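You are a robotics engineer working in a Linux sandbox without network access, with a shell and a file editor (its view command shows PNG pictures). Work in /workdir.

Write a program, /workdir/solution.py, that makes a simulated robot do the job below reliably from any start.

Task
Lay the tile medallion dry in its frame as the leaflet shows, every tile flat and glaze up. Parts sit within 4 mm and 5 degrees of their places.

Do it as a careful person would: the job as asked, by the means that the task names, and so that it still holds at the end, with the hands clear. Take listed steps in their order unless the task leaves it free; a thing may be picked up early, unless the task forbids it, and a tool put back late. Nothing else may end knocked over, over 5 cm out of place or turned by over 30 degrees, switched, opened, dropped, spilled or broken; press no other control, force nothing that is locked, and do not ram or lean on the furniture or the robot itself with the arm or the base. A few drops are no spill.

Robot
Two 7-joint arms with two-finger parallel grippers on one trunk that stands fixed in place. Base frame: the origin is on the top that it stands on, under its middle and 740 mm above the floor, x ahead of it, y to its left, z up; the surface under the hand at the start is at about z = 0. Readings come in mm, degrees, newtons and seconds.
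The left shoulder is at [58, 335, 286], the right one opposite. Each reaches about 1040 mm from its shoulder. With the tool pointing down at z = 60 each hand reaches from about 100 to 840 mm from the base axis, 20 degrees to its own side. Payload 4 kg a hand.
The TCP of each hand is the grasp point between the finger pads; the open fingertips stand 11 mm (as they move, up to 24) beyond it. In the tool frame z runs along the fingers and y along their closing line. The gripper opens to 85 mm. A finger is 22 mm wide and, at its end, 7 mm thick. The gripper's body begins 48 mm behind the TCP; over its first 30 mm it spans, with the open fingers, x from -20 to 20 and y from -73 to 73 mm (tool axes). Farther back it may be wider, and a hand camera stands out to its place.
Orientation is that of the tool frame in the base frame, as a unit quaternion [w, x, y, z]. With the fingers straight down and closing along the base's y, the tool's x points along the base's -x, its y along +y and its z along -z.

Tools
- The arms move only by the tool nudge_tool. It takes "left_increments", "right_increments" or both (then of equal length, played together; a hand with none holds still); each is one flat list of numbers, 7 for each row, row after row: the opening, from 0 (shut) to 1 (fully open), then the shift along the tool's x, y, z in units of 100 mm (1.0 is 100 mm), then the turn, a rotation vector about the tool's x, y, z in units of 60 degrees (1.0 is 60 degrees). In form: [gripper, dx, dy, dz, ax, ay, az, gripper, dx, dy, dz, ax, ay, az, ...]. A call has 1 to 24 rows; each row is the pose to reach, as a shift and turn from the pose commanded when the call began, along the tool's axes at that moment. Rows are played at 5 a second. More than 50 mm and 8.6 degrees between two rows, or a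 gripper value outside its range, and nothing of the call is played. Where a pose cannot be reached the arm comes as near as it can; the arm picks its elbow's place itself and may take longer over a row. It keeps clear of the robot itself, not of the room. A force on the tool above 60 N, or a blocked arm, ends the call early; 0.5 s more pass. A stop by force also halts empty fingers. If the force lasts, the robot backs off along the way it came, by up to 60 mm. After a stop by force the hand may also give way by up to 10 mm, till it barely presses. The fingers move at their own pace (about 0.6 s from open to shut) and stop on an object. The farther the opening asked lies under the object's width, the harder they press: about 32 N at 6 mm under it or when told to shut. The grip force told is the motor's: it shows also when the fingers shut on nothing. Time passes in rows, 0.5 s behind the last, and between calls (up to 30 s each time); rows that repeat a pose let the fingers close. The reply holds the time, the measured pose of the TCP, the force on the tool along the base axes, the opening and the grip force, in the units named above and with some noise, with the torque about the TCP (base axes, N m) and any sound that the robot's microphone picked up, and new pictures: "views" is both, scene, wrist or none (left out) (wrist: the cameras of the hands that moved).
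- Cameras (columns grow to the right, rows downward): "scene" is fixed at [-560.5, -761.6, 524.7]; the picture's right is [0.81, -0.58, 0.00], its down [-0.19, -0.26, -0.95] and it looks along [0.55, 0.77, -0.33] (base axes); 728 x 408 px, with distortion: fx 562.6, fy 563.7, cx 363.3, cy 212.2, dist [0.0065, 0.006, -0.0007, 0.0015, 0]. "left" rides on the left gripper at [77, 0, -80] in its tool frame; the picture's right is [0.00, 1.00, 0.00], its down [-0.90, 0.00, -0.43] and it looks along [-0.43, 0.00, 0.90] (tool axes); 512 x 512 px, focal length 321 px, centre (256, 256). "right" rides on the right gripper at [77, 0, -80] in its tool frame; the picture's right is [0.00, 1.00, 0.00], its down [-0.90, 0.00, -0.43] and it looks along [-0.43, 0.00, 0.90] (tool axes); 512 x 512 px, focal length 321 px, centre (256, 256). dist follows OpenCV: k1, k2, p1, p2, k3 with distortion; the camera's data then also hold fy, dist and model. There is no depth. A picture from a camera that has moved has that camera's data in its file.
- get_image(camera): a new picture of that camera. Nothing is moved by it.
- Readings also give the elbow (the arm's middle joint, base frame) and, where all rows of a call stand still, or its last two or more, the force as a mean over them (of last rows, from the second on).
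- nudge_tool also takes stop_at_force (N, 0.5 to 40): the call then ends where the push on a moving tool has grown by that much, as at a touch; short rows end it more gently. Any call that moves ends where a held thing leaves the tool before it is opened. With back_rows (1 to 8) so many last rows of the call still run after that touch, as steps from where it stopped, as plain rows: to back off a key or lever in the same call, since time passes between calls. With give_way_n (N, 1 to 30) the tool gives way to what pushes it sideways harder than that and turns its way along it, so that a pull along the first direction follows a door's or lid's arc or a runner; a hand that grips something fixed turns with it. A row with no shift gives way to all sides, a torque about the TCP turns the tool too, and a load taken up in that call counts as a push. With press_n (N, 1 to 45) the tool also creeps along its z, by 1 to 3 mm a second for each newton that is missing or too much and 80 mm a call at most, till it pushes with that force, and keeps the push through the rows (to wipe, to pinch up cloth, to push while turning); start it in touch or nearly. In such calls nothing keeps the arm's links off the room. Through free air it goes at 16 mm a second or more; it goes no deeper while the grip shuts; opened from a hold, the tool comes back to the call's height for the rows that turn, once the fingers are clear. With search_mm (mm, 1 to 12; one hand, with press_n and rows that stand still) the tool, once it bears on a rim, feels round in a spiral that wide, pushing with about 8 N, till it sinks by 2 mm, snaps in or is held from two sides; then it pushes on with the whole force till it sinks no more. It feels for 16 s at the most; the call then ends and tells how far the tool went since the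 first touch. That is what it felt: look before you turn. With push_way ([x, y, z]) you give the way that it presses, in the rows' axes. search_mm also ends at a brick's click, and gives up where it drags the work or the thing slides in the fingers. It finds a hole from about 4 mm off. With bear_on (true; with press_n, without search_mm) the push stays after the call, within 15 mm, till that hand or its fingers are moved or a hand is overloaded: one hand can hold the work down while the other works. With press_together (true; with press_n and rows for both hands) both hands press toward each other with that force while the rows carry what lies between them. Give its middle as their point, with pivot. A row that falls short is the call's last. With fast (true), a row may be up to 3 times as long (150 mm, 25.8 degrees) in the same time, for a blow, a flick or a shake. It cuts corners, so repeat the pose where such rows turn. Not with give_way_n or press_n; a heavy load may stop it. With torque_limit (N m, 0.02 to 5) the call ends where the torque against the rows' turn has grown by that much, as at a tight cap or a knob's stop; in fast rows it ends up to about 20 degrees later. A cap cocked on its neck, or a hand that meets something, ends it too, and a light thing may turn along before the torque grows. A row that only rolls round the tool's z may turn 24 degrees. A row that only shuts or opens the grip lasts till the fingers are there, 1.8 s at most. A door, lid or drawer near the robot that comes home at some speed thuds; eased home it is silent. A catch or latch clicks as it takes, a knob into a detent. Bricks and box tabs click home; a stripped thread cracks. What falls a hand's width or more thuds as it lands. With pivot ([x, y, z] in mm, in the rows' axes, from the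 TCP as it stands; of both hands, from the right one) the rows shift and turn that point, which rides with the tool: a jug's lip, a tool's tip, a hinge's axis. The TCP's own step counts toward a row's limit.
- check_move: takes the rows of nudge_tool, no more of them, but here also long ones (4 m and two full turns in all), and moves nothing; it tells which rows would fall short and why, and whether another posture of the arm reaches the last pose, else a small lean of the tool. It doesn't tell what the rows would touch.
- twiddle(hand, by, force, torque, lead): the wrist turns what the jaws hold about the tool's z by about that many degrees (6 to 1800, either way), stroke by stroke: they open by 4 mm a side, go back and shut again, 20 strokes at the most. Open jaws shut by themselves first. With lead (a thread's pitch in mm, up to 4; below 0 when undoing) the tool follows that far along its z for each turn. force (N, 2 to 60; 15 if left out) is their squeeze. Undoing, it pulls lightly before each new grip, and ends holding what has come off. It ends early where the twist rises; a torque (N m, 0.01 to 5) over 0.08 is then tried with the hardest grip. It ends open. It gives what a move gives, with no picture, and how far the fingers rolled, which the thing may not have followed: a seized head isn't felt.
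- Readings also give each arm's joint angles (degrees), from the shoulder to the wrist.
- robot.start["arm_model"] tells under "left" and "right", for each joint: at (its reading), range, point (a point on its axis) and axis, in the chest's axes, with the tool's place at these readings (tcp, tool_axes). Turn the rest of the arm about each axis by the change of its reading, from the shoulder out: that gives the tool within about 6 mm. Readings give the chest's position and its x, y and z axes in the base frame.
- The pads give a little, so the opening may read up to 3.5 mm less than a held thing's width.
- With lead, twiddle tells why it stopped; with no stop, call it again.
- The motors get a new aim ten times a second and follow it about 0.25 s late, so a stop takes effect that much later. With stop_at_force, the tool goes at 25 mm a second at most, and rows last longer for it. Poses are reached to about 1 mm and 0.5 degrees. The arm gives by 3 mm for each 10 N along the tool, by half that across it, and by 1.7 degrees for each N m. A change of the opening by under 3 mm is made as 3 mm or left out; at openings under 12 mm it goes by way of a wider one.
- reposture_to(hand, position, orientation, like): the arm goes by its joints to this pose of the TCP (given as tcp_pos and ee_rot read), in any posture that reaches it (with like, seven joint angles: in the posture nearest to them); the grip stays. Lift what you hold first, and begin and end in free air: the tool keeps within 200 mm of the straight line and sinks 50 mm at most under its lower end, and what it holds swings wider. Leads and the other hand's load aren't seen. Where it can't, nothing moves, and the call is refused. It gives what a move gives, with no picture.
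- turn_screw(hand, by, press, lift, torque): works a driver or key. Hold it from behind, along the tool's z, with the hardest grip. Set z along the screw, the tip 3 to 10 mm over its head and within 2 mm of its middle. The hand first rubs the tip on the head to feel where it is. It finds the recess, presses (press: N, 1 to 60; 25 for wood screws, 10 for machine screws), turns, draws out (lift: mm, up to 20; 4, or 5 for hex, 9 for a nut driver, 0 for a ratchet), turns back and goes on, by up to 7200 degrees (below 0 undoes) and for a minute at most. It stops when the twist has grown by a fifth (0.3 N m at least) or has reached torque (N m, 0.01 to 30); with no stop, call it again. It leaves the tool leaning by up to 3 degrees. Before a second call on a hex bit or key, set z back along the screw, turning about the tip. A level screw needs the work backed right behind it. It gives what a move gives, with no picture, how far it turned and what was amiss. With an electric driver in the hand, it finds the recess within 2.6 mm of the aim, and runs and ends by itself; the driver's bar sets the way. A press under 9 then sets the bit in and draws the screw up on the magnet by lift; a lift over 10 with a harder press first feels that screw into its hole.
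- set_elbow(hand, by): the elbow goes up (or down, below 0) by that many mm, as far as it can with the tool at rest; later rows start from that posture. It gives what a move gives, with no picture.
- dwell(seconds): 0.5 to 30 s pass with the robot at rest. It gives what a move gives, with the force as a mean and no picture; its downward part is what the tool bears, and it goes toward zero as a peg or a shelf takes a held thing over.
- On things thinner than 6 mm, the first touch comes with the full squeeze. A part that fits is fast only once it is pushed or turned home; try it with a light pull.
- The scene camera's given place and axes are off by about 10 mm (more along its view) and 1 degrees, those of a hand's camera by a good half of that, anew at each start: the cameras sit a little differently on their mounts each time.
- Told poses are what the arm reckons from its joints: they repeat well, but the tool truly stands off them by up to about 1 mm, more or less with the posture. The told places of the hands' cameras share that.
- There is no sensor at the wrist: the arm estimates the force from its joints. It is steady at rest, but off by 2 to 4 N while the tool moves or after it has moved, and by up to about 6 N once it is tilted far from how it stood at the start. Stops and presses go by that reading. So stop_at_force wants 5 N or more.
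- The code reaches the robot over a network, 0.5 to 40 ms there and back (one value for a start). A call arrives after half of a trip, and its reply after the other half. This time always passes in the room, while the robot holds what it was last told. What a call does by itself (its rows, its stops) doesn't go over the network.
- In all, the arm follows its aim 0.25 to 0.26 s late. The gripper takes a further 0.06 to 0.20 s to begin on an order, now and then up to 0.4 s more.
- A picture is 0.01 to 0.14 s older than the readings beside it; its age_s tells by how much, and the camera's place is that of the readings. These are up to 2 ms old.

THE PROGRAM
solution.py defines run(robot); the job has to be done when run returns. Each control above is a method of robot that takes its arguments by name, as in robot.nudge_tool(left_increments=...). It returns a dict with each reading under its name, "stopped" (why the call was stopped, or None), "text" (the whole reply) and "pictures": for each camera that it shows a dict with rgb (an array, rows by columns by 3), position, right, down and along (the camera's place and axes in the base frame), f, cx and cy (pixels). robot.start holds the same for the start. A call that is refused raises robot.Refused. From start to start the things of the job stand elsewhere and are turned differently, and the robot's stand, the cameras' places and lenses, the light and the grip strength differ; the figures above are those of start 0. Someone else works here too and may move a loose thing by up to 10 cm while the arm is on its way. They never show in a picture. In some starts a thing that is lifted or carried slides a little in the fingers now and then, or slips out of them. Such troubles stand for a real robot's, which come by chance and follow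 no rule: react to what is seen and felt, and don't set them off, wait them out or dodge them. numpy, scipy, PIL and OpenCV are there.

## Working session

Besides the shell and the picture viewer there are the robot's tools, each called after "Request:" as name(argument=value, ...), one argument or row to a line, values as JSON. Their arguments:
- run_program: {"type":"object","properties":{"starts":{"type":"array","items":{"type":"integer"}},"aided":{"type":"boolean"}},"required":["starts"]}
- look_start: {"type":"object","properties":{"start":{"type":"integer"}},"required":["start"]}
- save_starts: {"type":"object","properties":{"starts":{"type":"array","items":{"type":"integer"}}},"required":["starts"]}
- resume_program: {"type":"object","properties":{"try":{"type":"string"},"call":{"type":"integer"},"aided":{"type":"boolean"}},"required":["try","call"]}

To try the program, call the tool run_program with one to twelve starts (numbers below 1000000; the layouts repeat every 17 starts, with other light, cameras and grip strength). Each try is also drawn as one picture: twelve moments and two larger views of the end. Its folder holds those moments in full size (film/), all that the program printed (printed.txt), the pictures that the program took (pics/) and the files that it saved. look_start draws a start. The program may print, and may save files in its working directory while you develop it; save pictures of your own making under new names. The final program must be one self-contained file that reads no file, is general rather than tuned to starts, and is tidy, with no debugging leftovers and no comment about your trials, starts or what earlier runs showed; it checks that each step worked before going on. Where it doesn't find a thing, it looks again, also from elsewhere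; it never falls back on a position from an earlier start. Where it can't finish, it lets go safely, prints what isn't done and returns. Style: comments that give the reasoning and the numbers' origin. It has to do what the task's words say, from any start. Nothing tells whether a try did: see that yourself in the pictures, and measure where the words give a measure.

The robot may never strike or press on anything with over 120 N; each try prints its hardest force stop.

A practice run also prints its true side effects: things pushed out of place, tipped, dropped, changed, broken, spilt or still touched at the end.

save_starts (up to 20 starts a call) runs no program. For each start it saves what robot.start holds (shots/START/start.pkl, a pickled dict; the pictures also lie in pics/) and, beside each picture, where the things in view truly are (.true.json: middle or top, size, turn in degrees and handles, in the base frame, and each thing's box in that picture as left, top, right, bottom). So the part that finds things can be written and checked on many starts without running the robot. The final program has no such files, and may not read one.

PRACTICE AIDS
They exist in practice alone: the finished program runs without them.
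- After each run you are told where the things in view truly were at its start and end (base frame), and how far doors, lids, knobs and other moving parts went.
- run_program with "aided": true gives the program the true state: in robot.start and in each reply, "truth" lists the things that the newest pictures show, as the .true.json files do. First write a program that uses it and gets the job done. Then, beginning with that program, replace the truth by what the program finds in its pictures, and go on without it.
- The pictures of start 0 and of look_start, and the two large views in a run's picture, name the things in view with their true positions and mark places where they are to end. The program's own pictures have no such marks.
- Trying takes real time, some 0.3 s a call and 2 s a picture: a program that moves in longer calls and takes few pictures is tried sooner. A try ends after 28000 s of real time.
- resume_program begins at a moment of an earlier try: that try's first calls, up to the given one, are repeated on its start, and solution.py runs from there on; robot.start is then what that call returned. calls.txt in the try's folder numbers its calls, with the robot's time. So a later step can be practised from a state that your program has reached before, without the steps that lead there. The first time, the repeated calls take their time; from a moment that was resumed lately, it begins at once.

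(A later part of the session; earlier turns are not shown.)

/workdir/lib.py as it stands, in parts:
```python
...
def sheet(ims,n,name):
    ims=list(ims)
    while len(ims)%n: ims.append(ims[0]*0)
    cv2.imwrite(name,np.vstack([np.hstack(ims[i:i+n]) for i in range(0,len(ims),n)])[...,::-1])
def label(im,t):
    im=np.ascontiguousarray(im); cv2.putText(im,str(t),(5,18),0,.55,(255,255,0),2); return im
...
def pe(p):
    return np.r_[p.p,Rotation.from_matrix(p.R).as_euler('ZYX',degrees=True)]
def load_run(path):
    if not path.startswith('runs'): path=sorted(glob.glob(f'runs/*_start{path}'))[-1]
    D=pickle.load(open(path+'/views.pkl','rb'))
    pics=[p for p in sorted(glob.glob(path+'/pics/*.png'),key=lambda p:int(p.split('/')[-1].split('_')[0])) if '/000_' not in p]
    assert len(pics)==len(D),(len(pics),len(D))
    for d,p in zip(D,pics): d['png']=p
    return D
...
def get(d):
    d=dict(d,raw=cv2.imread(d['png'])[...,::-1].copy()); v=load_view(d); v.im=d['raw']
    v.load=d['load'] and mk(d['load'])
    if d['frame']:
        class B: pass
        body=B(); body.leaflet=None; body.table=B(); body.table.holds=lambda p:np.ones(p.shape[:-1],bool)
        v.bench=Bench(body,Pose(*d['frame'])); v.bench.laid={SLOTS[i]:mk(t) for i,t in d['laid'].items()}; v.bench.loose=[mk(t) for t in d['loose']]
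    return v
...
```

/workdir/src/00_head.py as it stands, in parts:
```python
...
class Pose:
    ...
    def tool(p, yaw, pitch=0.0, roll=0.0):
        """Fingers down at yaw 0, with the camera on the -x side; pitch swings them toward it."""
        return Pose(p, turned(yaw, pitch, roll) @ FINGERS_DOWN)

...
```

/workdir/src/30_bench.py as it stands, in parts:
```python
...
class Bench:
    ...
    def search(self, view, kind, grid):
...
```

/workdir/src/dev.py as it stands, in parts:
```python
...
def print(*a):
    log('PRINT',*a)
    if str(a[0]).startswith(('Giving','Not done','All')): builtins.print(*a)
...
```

```bash
cd /workdir && for s in 31 32 33; do echo "#### $s"; grep -h "PRINT\|meeting\|TOPPLED\|VAGUE\|SURVEY\|DRAG\|ADOPT\|HOOK\|stopped\|real" runs/012_start$s/out.txt | grep -v "dropped for practice" | cut -c1-190; done
```

```text
#### 31
[283 376s v61] DRAG (np.float64(2.0852587309435275), 0.17221364878597)
[293 392s v63] DRAG (np.float64(2.101397930952174), 0.47779519371067636)
[399 540s v80]   find True  TOPPLED [332.5 125.7  14.4 133.6  -8.9  -8.8] TRUE [333.0, 125.0, 21.0] y-46.0 t81 z[0.0, 42.0]
[401 542s v81]   find True  TOPPLED [332.1 125.1  14.2 133.5  -9.7  -5.5] TRUE [333.0, 125.0, 21.0] y-46.0 t81 z[0.0, 42.0]
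[419 568s v83]   meeting (array([ 401.7, -149.3,  100. ]), array([-160.,   -0.,   55.]), array([ 336. , -202.7,  105.3]), array([-160.,    0.,  -35.]))
[531 740s v97]   find True VAGUE  [306.  139.6  16.5  39.  -11.1  11.1] TRUE [303.0, 142.0, 24.0] y-140.0 t77 z[0.0, 49.0]
[533 742s v98]   find True  TOPPLED [304.  144.   17.8  40.4 -11.4  12.8] TRUE [303.0, 142.0, 24.0] y-140.0 t77 z[0.0, 49.0]
[535 744s v99]   find True  TOPPLED [303.3 144.2  17.8  40.5 -11.4  12.8] TRUE [303.0, 142.0, 24.0] y-140.0 t77 z[0.0, 49.0]
[556 778s v101]   meeting (array([468.2, -88.7, 104.7]), array([-168.6,   -8.5,   45.6]), array([ 403.1, -143.7,  103.9]), array([-160.,    0.,  -45.]))
[640 899s v113]   find True VAGUE  [337.5 272.1  31.1 129.    1.3 -31. ] TRUE [339.0, 273.0, 42.0] y129.0 t0 z[32.0, 52.0]
[642 901s v114]   find True VAGUE  [335.7 277.8  32.  130.    0.    0. ] TRUE [339.0, 273.0, 42.0] y129.0 t0 z[32.0, 52.0]
[644 904s v115]   find True VAGUE  [336.1 275.2  32.  129.   -0.6 -31. ] TRUE [339.0, 273.0, 42.0] y129.0 t0 z[32.0, 52.0]
[646 907s v116]   find True VAGUE  [335.4 270.3  27.1 129.    3.5  -3.5] TRUE [339.0, 273.0, 42.0] y129.0 t0 z[32.0, 52.0]
[701 986s v125] PRINT All nine tiles lie in their places.
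[701 986s v125] real 640
#### 32
[92 159s v25]    stopped: stopped in row 1 (right hand): the held thing left the tool; the commanded pose is now the measured one
[92 159s v25] PRINT Setback: the right arm was stopped (stopped in row 1 (right hand): the held thing left the tool; the commanded pose is now the measured one).
[302 435s v58]   find True VAGUE  [278.4  20.1  19.5  90.    9.    0. ] TRUE [278.0, 37.0, 23.0] y-91.0 t7 z[12.0, 34.0]
[484 656s v90]   find True  TOPPLED [321.2 -27.2  -0.1   4.2  -0.    0. ] TRUE [321.0, -26.0, 7.0] y4.0 t90 z[0.0, 13.0]
[499 665s v90] DRAG (np.float64(15.000000000000002), 0.0)
[573 783s v101]   find True VAGUE  [317.5 273.3   0.  152.    0.    0. ] TRUE [309.0, 278.0, 10.0] y-28.0 t0 z[0.0, 20.0]
[611 828s v109] DRAG (np.float64(2.407724221427219), 0.6513211371046026)
[626 859s v112]   find False  TOPPLED [308.2 -34.7   0.    4.2   0.    0. ] TRUE [309.0, -34.0, 7.0] y4.0 t90 z[0.0, 13.0]
[628 861s v113]   find True  TOPPLED [385.9  99.1  30.7  90.3   0.  -31. ] TRUE [392.0, 102.0, 22.0] y90.0 t0 z[12.0, 32.0]
[630 865s v114]   find False  TOPPLED [385.9  99.1  30.7  90.3   0.  -31. ] TRUE [392.0, 102.0, 22.0] y90.0 t0 z[12.0, 32.0]
[632 868s v115]   find True  TOPPLED [313.1 -34.2   0.1   3.8   0.    0. ] TRUE [309.0, -34.0, 7.0] y4.0 t90 z[0.0, 13.0]
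[649 893s v117]   meeting (array([ 425.3, -242.9,  101. ]), array([ 40.1, -13.5, -57.4]), array([ 510.5, -242.8,  105.3]), array([-160.,    0.,  -35.]))
[698 966s v123] PRINT The right pencil tile stands 5 mm high; trying again.
[713 982s v125] PRINT The right pencil tile stands 5 mm high; trying again.
[735 1009s v129] PRINT All nine tiles lie in their places.
[735 1009s v129] real 663
#### 33
[81 154s v24] PRINT Setback: the green tile is no longer where it was seen.
[102 179s v27]    stopped: stopped in row 10 (left hand): the held thing left the tool; the commanded pose is now the measured one
[102 179s v27] PRINT Setback: the left arm was stopped (stopped in row 10 (left hand): the held thing left the tool; the commanded pose is now the measured one).
[163 246s v40] DRAG (np.float64(2.9620564376829717), 0.08895971469976871)
[173 259s v42] DRAG (np.float64(2.038014377068836), 0.3643082351278508)
[383 516s v78]   find True  TOPPLED [411.   96.1  14.7  63.3  10.   -5.6] TRUE [410.0, 98.0, 21.0] y-117.0 t85 z[0.0, 42.0]
[404 547s v80]   meeting (array([ 408.1, -223.8,  108.2]), array([-127. ,    9.8,  -35.6]), array([ 343. , -278.6,  101.9]), array([ 60.,   0., -55.]))
[493 674s v93] PRINT Setback: from close by, the pencil tile lies otherwise than it seemed to.
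[527 716s v99] PRINT The left pencil tile stands 7 mm high; trying again.
[539 727s v101] PRINT The left pencil tile stands 3 mm high; trying again.
[557 748s v105]   find True  TOPPLED [ 300.5 -189.1   -0.1  168.2    0.     0. ] TRUE [300.0, -190.0, 7.0] y-12.0 t90 z[0.0, 13.0]
[573 764s v107]   meeting (array([412.6, 254.9, 106.3]), array([180.,   0.,  35.]), array([332.6, 227.2, 101.9]), array([180.,  -0., -55.]))
[632 866s v113] PRINT Setback: the pencil tile is no longer where it was seen.
[634 868s v114]   find True VAGUE  [231.2 -19.   27.   79.   -5.    1.7] TRUE [240.0, 27.0, 41.0] y80.0 t8 z[19.0, 63.0]
[636 870s v115]   find True VAGUE  [230.5 -23.7  26.8  80.   -4.9  -0. ] TRUE [240.0, 27.0, 41.0] y80.0 t8 z[19.0, 63.0]
[638 872s v116]   find True VAGUE  [230.5 -25.5  26.6  79.   -4.8   0. ] TRUE [240.0, 27.0, 41.0] y80.0 t8 z[19.0, 63.0]
[640 876s v117]   find True VAGUE  [233.3 -25.   26.6  77.   -4.8   0. ] TRUE [240.0, 27.0, 41.0] y80.0 t8 z[19.0, 63.0]
[762 1040s v134] PRINT All nine tiles lie in their places.
[762 1040s v134] real 682
```

```bash
cd /workdir && for s in 37 38 46; do echo "#### $s"; grep -h "PRINT\|meeting\|TOPPLED\|VAGUE\|SURVEY\|DRAG\|ADOPT\|HOOK\|stopped\|real" runs/012_start$s/out.txt | grep -v "dropped for practice" | cut -c1-190; done
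```

```text
#### 37
[83 157s v24] PRINT Setback: the green tile is no longer where it was seen.
[142 235s v33]    stopped: stopped in row 10 (right hand): the held thing left the tool; the commanded pose is now the measured one
[142 235s v33] PRINT Setback: the right arm was stopped (stopped in row 10 (right hand): the held thing left the tool; the commanded pose is now the measured one).
[216 315s v47]   find True VAGUE  [217.1  98.5  20.    7.    0.    0. ] TRUE [234.0, 103.0, 23.0] y-178.0 t7 z[12.0, 35.0]
[428 576s v80]   find True VAGUE  [ 110.4 -137.3    0.    16.     0.     0. ] TRUE [152.0, -125.0, 10.0] y-164.0 t0 z[0.0, 20.0]
[430 578s v81]   find False VAGUE  [ 110.4 -137.3    0.    16.     0.     0. ] TRUE [152.0, -125.0, 10.0] y-164.0 t0 z[0.0, 20.0]
[432 579s v82]   find False VAGUE  [ 110.4 -137.3    0.    16.     0.     0. ] TRUE [152.0, -125.0, 10.0] y-164.0 t0 z[0.0, 20.0]
[587 769s v108]   find True VAGUE  [335.7 312.5   0.   19.    0.    0. ] TRUE [357.0, 323.0, 7.0] y20.0 t90 z[0.0, 13.0]
[589 772s v109]   find True  TOPPLED [357.8 322.3  -0.   19.8   0.   -0. ] TRUE [357.0, 323.0, 7.0] y20.0 t90 z[0.0, 13.0]
[591 774s v110]   find True  TOPPLED [357.4 322.2  -0.2  19.8   0.   -0. ] TRUE [357.0, 323.0, 7.0] y20.0 t90 z[0.0, 13.0]
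[608 793s v112]   meeting (array([ 350.3, -106.9,  104.7]), array([-128.6,    8.5,  -45.6]), array([ 284.9, -161.5,  103.9]), array([ 60.,   0., -45.]))
[682 916s v121] DRAG (np.float64(2.0672077400020736), 0.51159155151025)
[692 932s v123] DRAG (np.float64(3.309244095794994), 0.06994670258362135)
[705 951s v125] PRINT All nine tiles lie in their places.
[705 951s v125] real 621
#### 38
[126 204s v33] DRAG (np.float64(15.0), 0.0)
[200 306s v45] PRINT Setback: the cream tile is no longer where it was seen.
[340 498s v67] PRINT Setback: the frame does not show under the held tile.
[437 614s v84] PRINT Setback: the right arm fell 8 mm and 1 degrees short.
[445 641s v85] PRINT Setback: the right arm fell 14 mm and 2 degrees short.
[453 666s v86] PRINT Setback: the right arm fell 13 mm and 1 degrees short.
[462 692s v87] PRINT Setback: the right arm fell 13 mm and 2 degrees short.
[462 692s v87] SURVEY AGAIN
[474 718s v91]    stopped: stopped (left hand): the arm was blocked (hand on something outside); the commanded pose is now the measured one
[474 718s v91] PRINT One view is left out: the left arm was stopped (stopped (left hand): the arm was blocked (hand on something outside); the commanded pose is now the measured one)
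[533 834s v110]   find True  TOPPLED [212.6  36.7  15.   41.8   9.7 -10.9] TRUE [211.0, 39.0, 22.0] y-138.0 t100 z[0.0, 44.0]
[547 857s v111]    stopped: stopped in row 4 (right hand): the held thing left the tool; the commanded pose is now the measured one
[547 857s v111] PRINT Setback: the right arm was stopped (stopped in row 4 (right hand): the held thing left the tool; the commanded pose is now the measured one).
[551 863s v112]   find True  TOPPLED [215.4  35.   15.   33.3   9.4 -13.9] TRUE [214.0, 38.0, 21.0] y-146.0 t103 z[0.0, 43.0]
[566 880s v114]   meeting (array([319.1, 196.4, 100.8]), array([129.9,  -6.9, -55.6]), array([304.1, 280.1, 105.3]), array([120.,   0.,  35.]))
[660 1035s v126]   find True  TOPPLED [ 322.5 -228.    -0.1   14.     0.    -0. ] TRUE [323.0, -228.0, 7.0] y-166.0 t90 z[0.0, 13.0]
[677 1055s v128]   meeting (array([318.4, 150.3, 106.1]), array([140.,  -0.,  35.]), array([239.4, 180.6, 101.9]), array([140.,   0., -55.]))
[730 1161s v133]    stopped: stopped in row 12 (right hand): the held thing left the tool; the commanded pose is now the measured one
[730 1161s v133] PRINT Setback: the right arm was stopped (stopped in row 12 (right hand): the held thing left the tool; the commanded pose is now the measured one).
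[734 1165s v134]   find True VAGUE  [213.5  47.1  11.3  24.    6.9 -20. ] TRUE [222.0, 51.0, 21.0] y24.0 t164 z[0.0, 42.0]
[738 1169s v136]   find True VAGUE  [205.7  44.2  11.3  23.    6.2 -31. ] TRUE [222.0, 51.0, 21.0] y24.0 t164 z[0.0, 42.0]
[792 1235s v146]    stopped: stopped in row 7 (left hand): the held thing left the tool; the commanded pose is now the measured one
[792 1235s v146] PRINT Setback: the left arm was stopped (stopped in row 7 (left hand): the held thing left the tool; the commanded pose is now the measured one).
[796 1239s v147]   find True  TOPPLED [342.9 272.   -0.1 142.3   0.    0. ] TRUE [342.0, 273.0, 7.0] y142.0 t90 z[0.0, 13.0]
[810 1256s v149]   meeting (array([348.7, 267.3, 107.6]), array([-167. ,   -9.8,   35.6]), array([283.3, 213. , 101.9]), array([-160.,    0.,  -55.]))
[852 1333s v153]    stopped: stopped in row 4 (right hand): the held thing left the tool; the commanded pose is now the measured one
[852 1333s v153] PRINT Setback: the right arm was stopped (stopped in row 4 (right hand): the held thing left the tool; the commanded pose is now the measured one).
[891 1385s v160] PRINT All nine tiles lie in their places.
[891 1385s v160] real 828
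#### 46
[65 132s v21]    stopped: stopped in row 5 (right hand): the held thing left the tool; the commanded pose is now the measured one
[65 132s v21] PRINT Setback: the fingers shut to 42 mm on the green tile.
[66 134s v21] PRINT While freeing the right hand: the right arm fell 9 mm and 1 degrees short.
[188 304s v41]   find True VAGUE  [461.9 179.5  20.  118.    0.    0. ] TRUE [471.0, 167.0, 25.0] y116.0 t0 z[20.0, 30.0]
[297 436s v61] DRAG (np.float64(2.233538789476896), 0.0913292922673179)
[523 721s v98] PRINT The right pencil tile stands 4 mm high; trying again.
[532 730s v100] PRINT The right pencil tile stands 2 mm high; trying again.
[543 740s v102] PRINT The right pencil tile stands 3 mm high; trying again.
[553 750s v104] PRINT The right pencil tile stands 3 mm high; trying again.
[553 750s v104] PRINT Setback: the right pencil tile does not go into its slot.
[599 824s v109] DRAG (np.float64(30.000000000000014), 1.4210854715202004e-14)
[619 872s v111]   find True  TOPPLED [436.6 119.3  -0.   89.8   0.    0. ] TRUE [435.0, 120.0, 7.0] y90.0 t90 z[0.0, 13.0]
[619 872s v111] DRAG (np.float64(29.999999999999993), 0.0)
[639 916s v112]   find True  TOPPLED [410.9 134.9  -0.1  92.7   0.    0. ] TRUE [409.0, 134.0, 7.0] y93.0 t90 z[0.0, 13.0]
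[658 945s v114]   meeting (array([ 351.4, -101.9,  103.2]), array([-120.,    0.,  -45.]), array([ 287.3, -157.3,  103.9]), array([ 60.,   0., -45.]))
[709 1020s v120] PRINT The right pencil tile stands 3 mm high; trying again.
[722 1033s v122] PRINT The right pencil tile stands 3 mm high; trying again.
[740 1054s v126] PRINT All nine tiles lie in their places.
[740 1054s v126] real 672
```

```bash
cd /workdir && awk '/^\[(4[2-9][0-9]) /' runs/012_start38/out.txt | grep -v "every row\|  shift" | sed 's/  */ /g' | cut -c1-220 | head -60; grep -n "" runs/012_start38/calls.txt | sed -n 430,476p | cut -c1-200
```

```text
[421 588s v82] load 12.8 [ -8.3 0. -11.2 -0. -0. -0. ] at [ 345.5 -100.2 26.5 90.1 -0.1 -0.2] TRUE [345.0, -98.0, 37.0] y90.0 t0 z[27.0, 47.0]
[425 592s v82] feel True left [-0.1 -0.1 3.1] tip 31.3 load 20.1
[427 595s v82] feel True left [ 0.2 -0.1 2.6] tip 23.3 load 12.1
[431 599s v83] laid top pencil tile [0.3 0.3] 0.0 [342.3 -98.3] TRUE [342.0, -97.0, 22.0] y90.0 t0 z[12.0, 32.0]
[433 601s v84] laid upper green tile [0.1 0.9] 0.3 [ 310.9 -116. ] TRUE [310.0, -115.0, 17.0] y90.0 t0 z[12.0, 22.0]
[433 601s v84] laid star tile [0.4 1.5] 0.2 [261.5 -91.2] TRUE [261.0, -91.0, 17.0] y-90.0 t0 z[12.0, 22.0]
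[433 601s v84] laid left cream tile [-0.1 0.6] 0.2 [285.7 -40.8] TRUE [285.0, -40.0, 17.0] y0.0 t0 z[12.0, 22.0]
[433 601s v84] laid lower green tile [-0.3 0.6] -0.4 [210.6 -65.5] TRUE [211.0, -65.0, 17.0] y-91.0 t0 z[12.0, 22.0]
[433 601s v84] laid right cream tile [0.8 0.9] -0.2 [ 235.9 -141.7] TRUE [235.0, -141.0, 17.0] y0.0 t0 z[12.0, 22.0]
[433 601s v84] laid top pencil tile [0.5 0.5] 0.1 [342.5 -98.4] TRUE [342.0, -97.0, 22.0] y90.0 t0 z[12.0, 32.0]
[433 601s v84] ===== left pencil tile
[437 614s v84] reply: right hand out of reach, approached as far as the arm can row 11 (row 11: the arm would meet the other arm; short by 9.0 mm and 1.0 degrees)
[437 614s v84] PRINT Setback: the right arm fell 8 mm and 1 degrees short.
[442 628s v85] laid upper green tile [-0. 1.] 0.2 [ 311. -115.9] TRUE [310.0, -115.0, 17.0] y90.0 t0 z[12.0, 22.0]
[442 628s v85] laid star tile [0.4 1.6] 0.3 [261.6 -91.2] TRUE [261.0, -91.0, 17.0] y-90.0 t0 z[12.0, 22.0]
[442 628s v85] laid left cream tile [-0.2 0.7] 0.1 [285.8 -40.7] TRUE [285.0, -40.0, 17.0] y0.0 t0 z[12.0, 22.0]
[442 628s v85] laid lower green tile [-0.3 0.5] -0.3 [210.6 -65.5] TRUE [211.0, -65.0, 17.0] y-91.0 t0 z[12.0, 22.0]
[442 628s v85] laid right cream tile [0.8 0.9] -0.1 [ 235.9 -141.6] TRUE [235.0, -141.0, 17.0] y0.0 t0 z[12.0, 22.0]
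[442 628s v85] laid top pencil tile [0.6 0.7] 0.1 [342.7 -98.5] TRUE [342.0, -97.0, 22.0] y90.0 t0 z[12.0, 32.0]
[442 628s v85] ===== left pencil tile
[445 641s v85] reply: right hand out of reach, approached as far as the arm can row 11 (row 11: the arm would meet the other arm; short by 15.0 mm and 2.0 degrees)
[445 641s v85] PRINT Setback: the right arm fell 14 mm and 2 degrees short.
[450 653s v86] laid upper green tile [-0. 1.] 0.3 [ 311. -115.9] TRUE [310.0, -115.0, 17.0] y90.0 t0 z[12.0, 22.0]
[450 653s v86] laid star tile [0.4 1.6] 0.2 [261.6 -91.3] TRUE [261.0, -91.0, 17.0] y-90.0 t0 z[12.0, 22.0]
[450 653s v86] laid left cream tile [-0.1 0.7] 0.2 [285.7 -40.8] TRUE [285.0, -40.0, 17.0] y0.0 t0 z[12.0, 22.0]
[450 653s v86] laid lower green tile [-0.3 0.6] -0.3 [210.7 -65.4] TRUE [211.0, -65.0, 17.0] y-91.0 t0 z[12.0, 22.0]
[450 653s v86] laid right cream tile [0.8 1. ] -0.1 [ 236. -141.6] TRUE [235.0, -141.0, 17.0] y0.0 t0 z[12.0, 22.0]
[450 653s v86] laid top pencil tile [0.5 0.7] 0.1 [342.7 -98.4] TRUE [342.0, -97.0, 22.0] y90.0 t0 z[12.0, 32.0]
[450 653s v86] ===== left pencil tile
[453 666s v86] reply: right hand out of reach, approached as far as the arm can row 11 (row 11: the arm would meet the other arm; short by 13.0 mm and 1.0 degrees)
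[453 666s v86] PRINT Setback: the right arm fell 13 mm and 1 degrees short.
[459 680s v87] laid upper green tile [0. 1.] 0.3 [ 311. -115.9] TRUE [310.0, -115.0, 17.0] y90.0 t0 z[12.0, 22.0]
[459 680s v87] laid star tile [0.5 1.5] 0.0 [261.6 -91.3] TRUE [261.0, -91.0, 17.0] y-90.0 t0 z[12.0, 22.0]
[459 680s v87] laid left cream tile [-0.1 0.7] 0.1 [285.7 -40.8] TRUE [285.0, -40.0, 17.0] y0.0 t0 z[12.0, 22.0]
[459 680s v87] laid lower green tile [-0.2 0.6] -0.3 [210.7 -65.5] TRUE [211.0, -65.0, 17.0] y-91.0 t0 z[12.0, 22.0]
[459 680s v87] laid right cream tile [0.9 0.9] -0.1 [ 235.9 -141.7] TRUE [235.0, -141.0, 17.0] y0.0 t0 z[12.0, 22.0]
[459 680s v87] laid top pencil tile [0.5 0.7] 0.1 [342.7 -98.4] TRUE [342.0, -97.0, 22.0] y90.0 t0 z[12.0, 32.0]
[459 680s v87] ===== left pencil tile
[462 692s v87] reply: right hand out of reach, approached as far as the arm can row 11 (row 11: the arm would meet the other arm; short by 13.0 mm and 1.0 degrees)
[462 692s v87] PRINT Setback: the right arm fell 13 mm and 2 degrees short.
[462 692s v87] SURVEY AGAIN
[474 718s v91] stopped: stopped (left hand): the arm was blocked (hand on something outside); the commanded pose is now the measured one
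[474 718s v91] PRINT One view is left out: the left arm was stopped (stopped (left hand): the arm was blocked (hand on something outside); the commanded pose is now the measured one)
430:430 598.9 s nudge_tool
431:431 599.0 s get_image
432:432 600.6 s nudge_tool
433:433 600.6 s get_image
434:434 605.4 s nudge_tool
435:435 606.4 s nudge_tool
436:436 611.0 s nudge_tool
437:437 614.4 s nudge_tool
438:438 619.9 s nudge_tool
439:439 622.8 s nudge_tool
440:440 623.8 s nudge_tool
441:441 628.3 s nudge_tool
442:442 628.4 s get_image
443:443 633.2 s nudge_tool
444:444 637.8 s nudge_tool
445:445 640.6 s nudge_tool
446:446 645.2 s nudge_tool
447:447 648.0 s nudge_tool
448:448 648.9 s nudge_tool
449:449 653.4 s nudge_tool
450:450 653.5 s get_image
451:451 658.3 s nudge_tool
452:452 663.0 s nudge_tool
453:453 665.8 s nudge_tool
454:454 670.3 s nudge_tool
455:455 673.1 s nudge_tool
456:456 674.0 s nudge_tool
457:457 678.6 s nudge_tool
458:458 679.5 s nudge_tool
459:459 679.5 s get_image
460:460 684.5 s nudge_tool
461:461 689.2 s nudge_tool
462:462 691.9 s nudge_tool
463:463 696.5 s nudge_tool
464:464 699.2 s nudge_tool
465:465 700.2 s nudge_tool
466:466 703.8 s reposture_to
467:467 703.8 s get_image
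468:468 707.2 s reposture_to
469:469 707.3 s get_image
470:470 709.2 s reposture_to
471:471 709.2 s get_image
472:472 712.1 s reposture_to
473:473 712.1 s get_image
474:474 717.8 s reposture_to
475:475 719.9 s reposture_to
476:476 719.9 s get_image
```

```bash
cd /workdir && cat show.py lib.py; ls runs/012_start38 runs/012_start38/film
```

```text
exec(open('lib.py').read())
D=load_run(sys.argv[1]); ims=[label(get(D[int(i)]).im,f"{i} {D[int(i)]['tag']}") for i in sys.argv[2:]]
sheet(ims,min(len(ims),3),'v/a.png')
import pickle,glob,json,time,sys
exec(open('/workdir/src/00_head.py').read()+open('/workdir/src/10_vision.py').read())
np.set_printoptions(suppress=True,precision=2,linewidth=170)
def load_view(d,error=None):
    cam=Camera.__new__(Camera); cam.mount=Pose(*d['mount']); cam.error=d['error'].copy() if error is None else error; cam.calibrated=d['cal']; cam.table_rgb=d['table']
    told=Pose(*d['told'])
    pic=dict(rgb=d['raw'],position=told.p,right=told.R[:,0],down=told.R[:,1],along=told.R[:,2],f=d.get('f',321.0),cx=256,cy=256)
    return View(cam,pic,d['opening'])
def sheet(ims,n,name):
    ims=list(ims)
    while len(ims)%n: ims.append(ims[0]*0)
    cv2.imwrite(name,np.vstack([np.hstack(ims[i:i+n]) for i in range(0,len(ims),n)])[...,::-1])
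def label(im,t):
    im=np.ascontiguousarray(im); cv2.putText(im,str(t),(5,18),0,.55,(255,255,0),2); return im
def draw(im,view,pts,col,k=1):
    for u in view.project(pts):
        if abs(u).max()<3000: cv2.circle(im,tuple(int(round(c)) for c in ((u+.5)*k-.5)*16),8,col,-1,cv2.LINE_AA,4)
def pe(p):
    return np.r_[p.p,Rotation.from_matrix(p.R).as_euler('ZYX',degrees=True)]
def load_run(path):
    if not path.startswith('runs'): path=sorted(glob.glob(f'runs/*_start{path}'))[-1]
    D=pickle.load(open(path+'/views.pkl','rb'))
    pics=[p for p in sorted(glob.glob(path+'/pics/*.png'),key=lambda p:int(p.split('/')[-1].split('_')[0])) if '/000_' not in p]
    assert len(pics)==len(D),(len(pics),len(D))
    for d,p in zip(D,pics): d['png']=p
    return D
def mk(t): return Tile(t[0],Pose(*t[1:3]),toppled=len(t)>3 and t[3])
def get(d):
    d=dict(d,raw=cv2.imread(d['png'])[...,::-1].copy()); v=load_view(d); v.im=d['raw']
    v.load=d['load'] and mk(d['load'])
    if d['frame']:
        class B: pass
        body=B(); body.leaflet=None; body.table=B(); body.table.holds=lambda p:np.ones(p.shape[:-1],bool)
        v.bench=Bench(body,Pose(*d['frame'])); v.bench.laid={SLOTS[i]:mk(t) for i,t in d['laid'].items()}; v.bench.loose=[mk(t) for t in d['loose']]
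    return v
exec(open('/workdir/src/30_bench.py').read())
runs/012_start38:
calls.txt
film
film.png
out.txt
pics
printed.txt
solution.py
views.pkl

runs/012_start38/film:
00_0s.png
01_43s.png
02_90s.png
03_150s.png
04_235s.png
05_330s.png
06_505s.png
07_697s.png
08_857s.png
09_1005s.png
10_1241s.png
11_1385s.png
```

```bash
cd /workdir && awk '/^\[(47[0-9]|4[89][0-9]|5[0-3][0-9]) /' runs/012_start38/out.txt | grep -v "every row\|  shift\|  laid" | sed 's/  */ /g' | cut -c1-260 | head -30; grep survey runs/012_start38/out.txt; cat runs/012_start38/printed.txt | head -30; python3 - <<'E'
exec(open('lib.py').read())
D=load_run('38')
for i in range(83,100):
    v=get(D[i]); print(i,D[i]['tag'],D[i]['hand'],v.tool.p,v.tool.tool_angles)
print([ (t[0],t[1]) for t in D[84]['loose']])
E
```

```text
[474 718s v91] stopped: stopped (left hand): the arm was blocked (hand on something outside); the commanded pose is now the measured one
[474 718s v91] PRINT One view is left out: the left arm was stopped (stopped (left hand): the arm was blocked (hand on something outside); the commanded pose is now the measured one)
[504 773s v104] reply: left hand out of reach, approached as far as the arm can row 1
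[504 773s v104] set_elbow [42.0, 31.4, -33.7, 97.7, 20.2, 56.9, -18.4] [45.5, 30.1, -27.9, 97.9, 16.4, 56.0, -15.0]
[505 773s v105] stock [('p', array([295., 346.]), 1.01), ('p', array([ 39., 214.]), 0.99), ('p', array([ 331., -445.]), 0.99)]
[507 788s v106] ===== left pencil tile
[511 802s v106] reply: right hand out of reach, approached as far as the arm can row 1
[511 802s v106] set_elbow [65.8, 47.4, -44.2, 83.3, 35.0, 63.6, 27.7] [82.5, 40.1, -12.2, 84.2, 9.4, 56.6, 47.0]
[514 802s v107] pick right cost 1.2 [ 42.8 212.9 -0.1 -36.6 0. -0. ] grip 23.0 [0. 0.] final TRUE [42.0, 214.0, 10.0] y-37.0 t0 z[0.0, 20.0]
[520 809s v108] feel False left [0.4 0.8 2.5] tip -0.5 load None
[525 815s v109] load 12.8 [-23.5 0. -10.8 -0. 0. -0. ] at [ 42.3 213.3 39.9 -36.4 0. 0.2] TRUE [42.0, 214.0, 50.0] y-36.0 t0 z[40.0, 60.0]
[528 823s v109] DROPPED at 28
[528 823s v109] PRINT Setback: dropped for practice.
[530 826s v109] ===== left pencil tile
[533 834s v110] find True TOPPLED [212.6 36.7 15. 41.8 9.7 -10.9] TRUE [211.0, 39.0, 22.0] y-138.0 t100 z[0.0, 44.0]
[536 840s v110] pick right cost 3.7 [ 212.6 36.7 15. -138.2 -9.7 10.9] grip -32.0 [0. 0.] relay [ 220. 120. -150.] TRUE [211.0, 39.0, 22.0] y-138.0 t100 z[0.0, 44.0]
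[52 97s v19] survey frame [260.  -90.8 -90.1] leaflet [476.  -8. 180.] [array([-1. , -6.7, -7.6,  0.2,  0.1, -0.2]), array([-3. , -4.2, -2.5, -0.2, -0.5,  0.1])] [('s', 1.1), ('c', 1.01), ('c', 1.0), ('p', 1.0), ('g', 1.0), ('p', 0.99), ('g', 0.99), ('p', 0.99), ('p', 0.99)]
All nine tiles lie in their places.
83 new left [342.8  -90.42  87.67] [90.15 -0.06  0.14]
84 new left [252.81 -74.09 167.4 ] [115.73   0.     0.07]
85 new left [251.61 -74.56 167.43] [115.48  -0.24   0.28]
86 new left [251.63 -74.63 167.09] [115.55  -0.29   0.09]
87 new left [253.84 -73.66 168.62] [115.41  -0.02   0.03]
88 new left [272.82 583.13 420.38] [-129.84   12.08    0.27]
89 new left [655.13 246.66 420.35] [172.    24.92   0.21]
90 new left [389.3  301.93 419.95] [175.     4.99   0.28]
91 new left [244.52  67.27 420.21] [124.99   0.07   0.15]
92 new left [532.34 549.76 420.16] [-154.71   20.04    0.19]
93 new left [330.77 402.51 420.39] [-164.85  -10.07    0.12]
94 new left [454.19  54.59 420.59] [145.25  15.06   0.16]
95 new left [127.55  78.77 420.4 ] [105.01  -9.95   0.05]
96 new right [ 271.68 -582.77  419.84] [129.92  11.96  -0.07]
97 new right [ 653.68 -246.1   419.53] [-171.92   25.13    0.31]
98 new right [ 387.27 -301.42  419.91] [-175.01    5.08   -0.12]
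99 new right [243.12 -68.54 420.16] [-125.02   -0.15   -0.02]
[('pencil', array([294.9 , 347.11,   0.  ])), ('pencil', array([ 38.21, 213.56,   0.  ])), ('pencil', array([ 330.09, -445.78,    0.  ]))]
```

View /workdir/runs/012_start38/film.png

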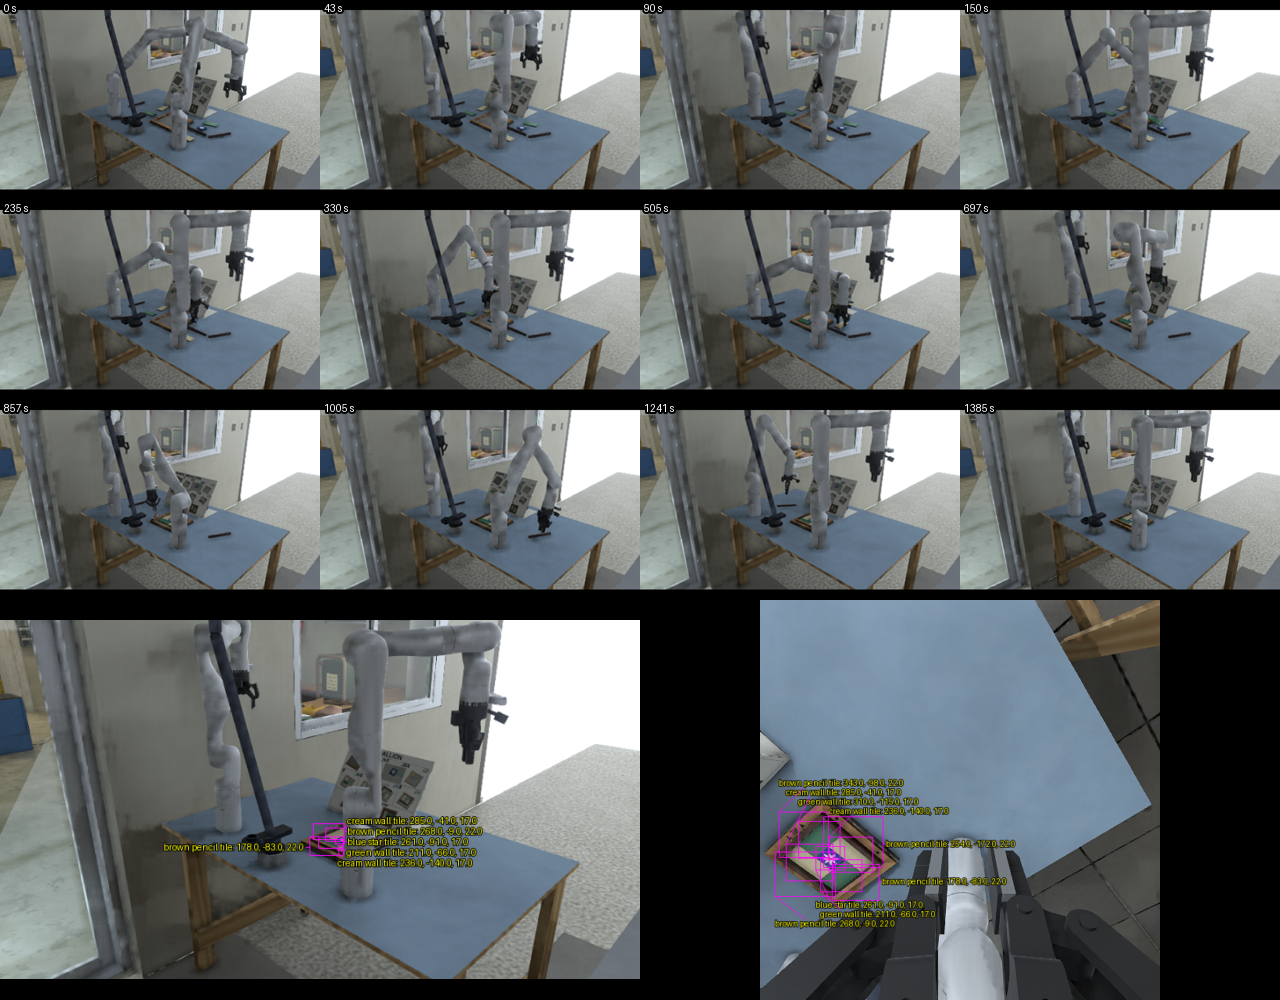

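```bash
cd /workdir && awk '/^\[(7[2-9][0-9]) /' runs/012_start38/out.txt | grep -v "every row\|  shift\|  laid" | sed 's/  */ /g' | cut -c1-200 | head -40; python3 show.py 38 134 137 138 139 140 141
```

```text
[722 1151s v132] feel True left [0.9 0.7 2.5] tip -0.7 load None
[729 1159s v133] load 13.2 [ 5.8 -0. -12.6 0. 5. 0. ] at [281.4 178.8 39.8 149.8 0.3 -0.1] TRUE [281.0, 180.0, 51.0] y-30.0 t180 z[41.0, 61.0]
[730 1161s v133] stopped: stopped in row 12 (right hand): the held thing left the tool; the commanded pose is now the measured one
[730 1161s v133] PRINT Setback: the right arm was stopped (stopped in row 12 (right hand): the held thing left the tool; the commanded pose is now the measured one).
[732 1164s v133] ===== bottom pencil tile
[734 1165s v134] find True VAGUE [213.5 47.1 11.3 24. 6.9 -20. ] TRUE [222.0, 51.0, 21.0] y24.0 t164 z[0.0, 42.0]
[736 1167s v135] find True [222.2 48.3 11.4 23.9 6.8 -13.4] TRUE [222.0, 51.0, 21.0] y24.0 t164 z[0.0, 42.0]
[738 1169s v136] find True VAGUE [205.7 44.2 11.3 23. 6.2 -31. ] TRUE [222.0, 51.0, 21.0] y24.0 t164 z[0.0, 42.0]
[740 1172s v137] find True [222.3 47.4 11.2 23.8 7.1 -14.1] TRUE [222.0, 51.0, 21.0] y24.0 t164 z[0.0, 42.0]
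[742 1172s v137] pick right cost 1.4 [ 222.3 47.4 11.2 -156.2 -7.1 14.1] grip -9.0 [ 0. -5.] final TRUE [222.0, 51.0, 21.0] y24.0 t164 z[0.0, 42.0]
[749 1183s v138] feel False left [-0.1 -0.2 -0.3] tip 14.7 load None
[754 1188s v139] load 12.8 [ 5.2 0. -12.3 -0. 5. -0. ] at [ 222.9 47.9 51.9 -156. -7.1 14.2] TRUE [223.0, 51.0, 62.0] y24.0 t164 z[41.0, 83.0]
[757 1192s v140] load 12.8 [ 5. -0. -12.3 -0. 5. 0. ] at [174.1 -82.5 39.7 -90.2 -0.1 0.2] TRUE [174.0, -82.0, 50.0] y90.0 t179 z[39.0, 60.0]
[759 1194s v141] load 12.8 [ 4.9 -0. -12.3 -0. 5. 0. ] at [174.5 -82.5 23.8 -90.2 -0.2 0.2] TRUE [174.0, -82.0, 34.0] y90.0 t179 z[23.0, 44.0]
[761 1196s v141] feel True left [0. 0.3 2.8] tip 30.6 load 19.8
[763 1198s v141] feel True left [-0.3 -0.2 2.2] tip 22.5 load 11.7
[774 1215s v143] ===== right pencil tile
[778 1219s v144] pick left cost 2.4 [297.5 346. -0.1 174.1 0. 0. ] grip -11.0 [ 0. -10.] final TRUE [297.0, 346.0, 10.0] y174.0 t0 z[0.0, 20.0]
[786 1227s v145] feel True left [0.3 0.1 3.2] tip 0.1 load None
[791 1233s v146] load 12.8 [ 6.1 -0. -13.6 0. 10. 0. ] at [298.8 346.2 39.5 174.1 -0.1 0.3] TRUE [298.0, 346.0, 49.0] y174.0 t0 z[39.0, 59.0]
[792 1235s v146] stopped: stopped in row 7 (left hand): the held thing left the tool; the commanded pose is now the measured one
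[792 1235s v146] PRINT Setback: the left arm was stopped (stopped in row 7 (left hand): the held thing left the tool; the commanded pose is now the measured one).
[794 1238s v146] ===== right pencil tile
[796 1239s v147] find True TOPPLED [342.9 272. -0.1 142.3 0. 0. ] TRUE [342.0, 273.0, 7.0] y142.0 t90 z[0.0, 13.0]
[798 1239s v147] pick left cost 3.6 [342.9 272. -0.1 142.3 0. 0. ] grip -36.0 [ 0. -12.] relay [520. 390. 150.] TRUE [342.0, 273.0, 7.0] y142.0 t90 z[0.0, 13.0]
```

View /workdir/v/a.png

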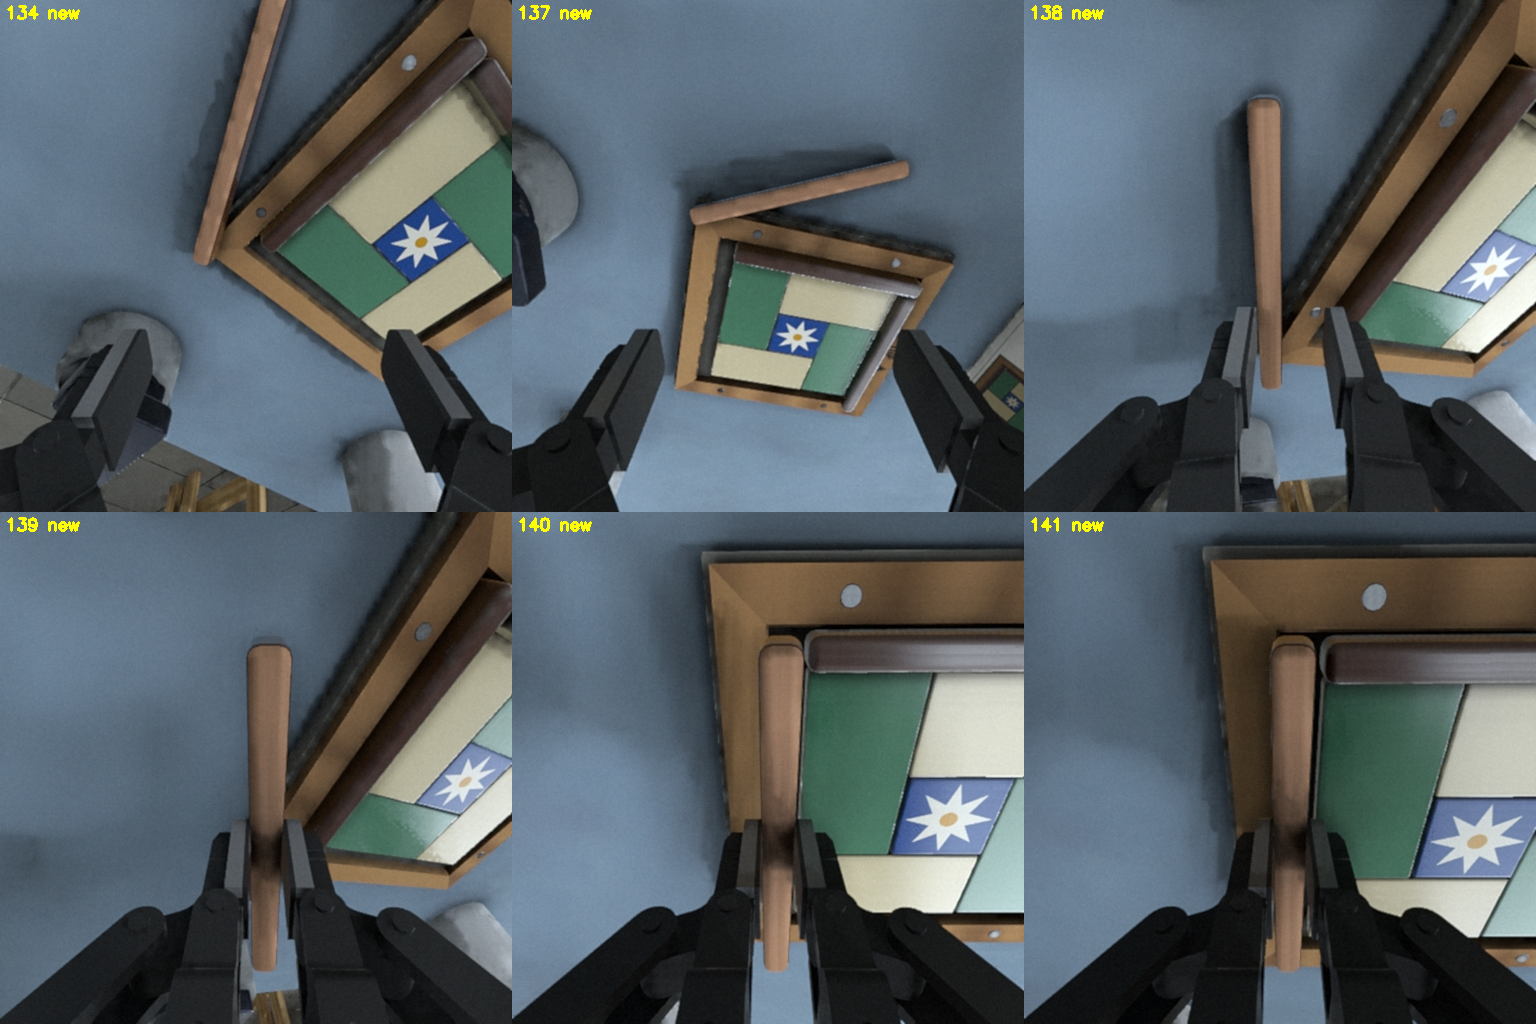

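```bash
cd /workdir && for s in 31 32 33 37 38 46; do echo "#### $s"; grep -h " t1[5-8][0-9] " runs/012_start$s/out.txt | sed 's/  */ /g' | cut -c1-150 | head -3; done; python3 - <<'E'
exec(open('lib.py').read())
ims=[]
for s in (31,32,33,37,38,46):
    D=load_run(str(s))
    import re
    for l in open(f'runs/012_start{s}/out.txt'):
        if 'meeting' in l:
            i=int(re.search(r' v(\d+)\]',l).group(1))
            v=get(D[i]); ims.append(label(v.im,f'{s} {i}'))
            print(s,i,v.load and pe(v.tool*v.load.pose),v.tool.tool_angles)
sheet([cv2.resize(i,(384,384)) for i in ims],4,'v/a.png')
E
```

```text
#### 31
[459 636s v88] load 12.7 [-23.4 0. -10.5 0. 0. 0. ] at [ 522.8 -119.9 39.7 -150.4 -0. 0.1] TRUE [523.0, -119.0, 50.0] y30.0 t180 z[40.0, 60.0]
[464 644s v89] load 12.7 [-23.4 0. -10.5 0. 0. 0. ] at [319.1 344.7 39.8 179.9 0.3 0.1] TRUE [319.0, 346.0, 50.0] y0.0 t180 z[40.0, 61.0]
[467 648s v90] load 12.7 [-23.4 0. -10.5 0. 0. 0. ] at [319.4 344.5 25.5 179.9 0.3 0.2] TRUE [320.0, 345.0, 36.0] y0.0 t180 z[25.0, 46.0]
#### 32
[673 937s v119] pick right cost 0.3 [ 519.6 -240.9 0. -149.8 -0. -0. ] grip 8.0 [0. 0.] final TRUE [519.0, -242.0, 10.0] y30.0 t180 z[0.0, 20.0]
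[684 949s v121] load 12.7 [ -6.4 0. -11. -0. -0. -0. ] at [ 518.4 -241. 39.4 -149.9 0.1 -0.1] TRUE [519.0, -242.0, 47.0] y30.0 t179 z[36.0, 58.0]
[688 955s v122] load 12.7 [ -5.9 0. -11. -0. -0. -0. ] at [ 301.8 26.3 40.2 -179.9 0.1 0. ] TRUE [303.0, 25.0, 45.0] y0.0 t178 z[32.0, 58.0]
#### 33
[438 615s v83] pick left cost 0.1 [ 400.7 -241.1 0.1 30. -0. 0. ] grip 8.0 [0. 0.] final TRUE [400.0, -241.0, 10.0] y-150.0 t180 z[0.0, 20.0]
[449 627s v85] load 12.7 [ -8. -0. -11.1 0. -0. 0. ] at [ 400.2 -241.3 40.1 30.1 -0. -0. ] TRUE [400.0, -242.0, 50.0] y-150.0 t180 z[40.0, 60.0]
[452 631s v86] load 12.7 [ -7.6 -0. -11.1 0. -0. 0. ] at [396.3 -48.5 40. 90. -0.2 -0.2] TRUE [396.0, -49.0, 48.0] y-90.0 t179 z[37.0, 59.0]
#### 37
#### 38
[729 1159s v133] load 13.2 [ 5.8 -0. -12.6 0. 5. 0. ] at [281.4 178.8 39.8 149.8 0.3 -0.1] TRUE [281.0, 180.0, 51.0] y-30.0 t180 z[41.0, 61.0]
[734 1165s v134] find True VAGUE [213.5 47.1 11.3 24. 6.9 -20. ] TRUE [222.0, 51.0, 21.0] y24.0 t164 z[0.0, 42.0]
[736 1167s v135] find True [222.2 48.3 11.4 23.9 6.8 -13.4] TRUE [222.0, 51.0, 21.0] y24.0 t164 z[0.0, 42.0]
#### 46
31 83 [401.31  61.37  40.17 150.06   0.21  -0.  ] [150.06   0.21  -0.  ]
31 101 [370.82  29.66  40.7   59.88  -0.12  -0.25] [ 59.94 -12.12  -0.25]
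32 117 [ 519.88 -180.09   40.24   -0.12   -0.12   -0.02] [ -0.12 -24.12  -0.02]
33 80 [ 368.52  181.24   39.35 -119.82    0.02    0.1 ] [-119.8    12.02    0.1 ]
33 107 [ 281.25 -210.57   39.7  -179.79    0.07   -0.07] [-179.79    0.07   -0.07]
37 112 [ 248.94  329.77   39.82 -179.77   -0.02   -0.01] [-179.77   11.98   -0.01]
38 114 [ 219.88  119.22   40.37 -150.09   -0.03    0.19] [-150.13  -12.03    0.2 ]
38 128 [ 309.45 -269.77   39.67    0.3     0.25    0.16] [0.3  0.25 0.16]
38 149 [520.81 390.48  40.25 149.9   -0.31   0.01] [149.9  -12.31   0.01]
46 114 [399.52 119.46  40.1  -89.96  -0.03  -0.57] [-89.96  -0.03  -0.57]
```

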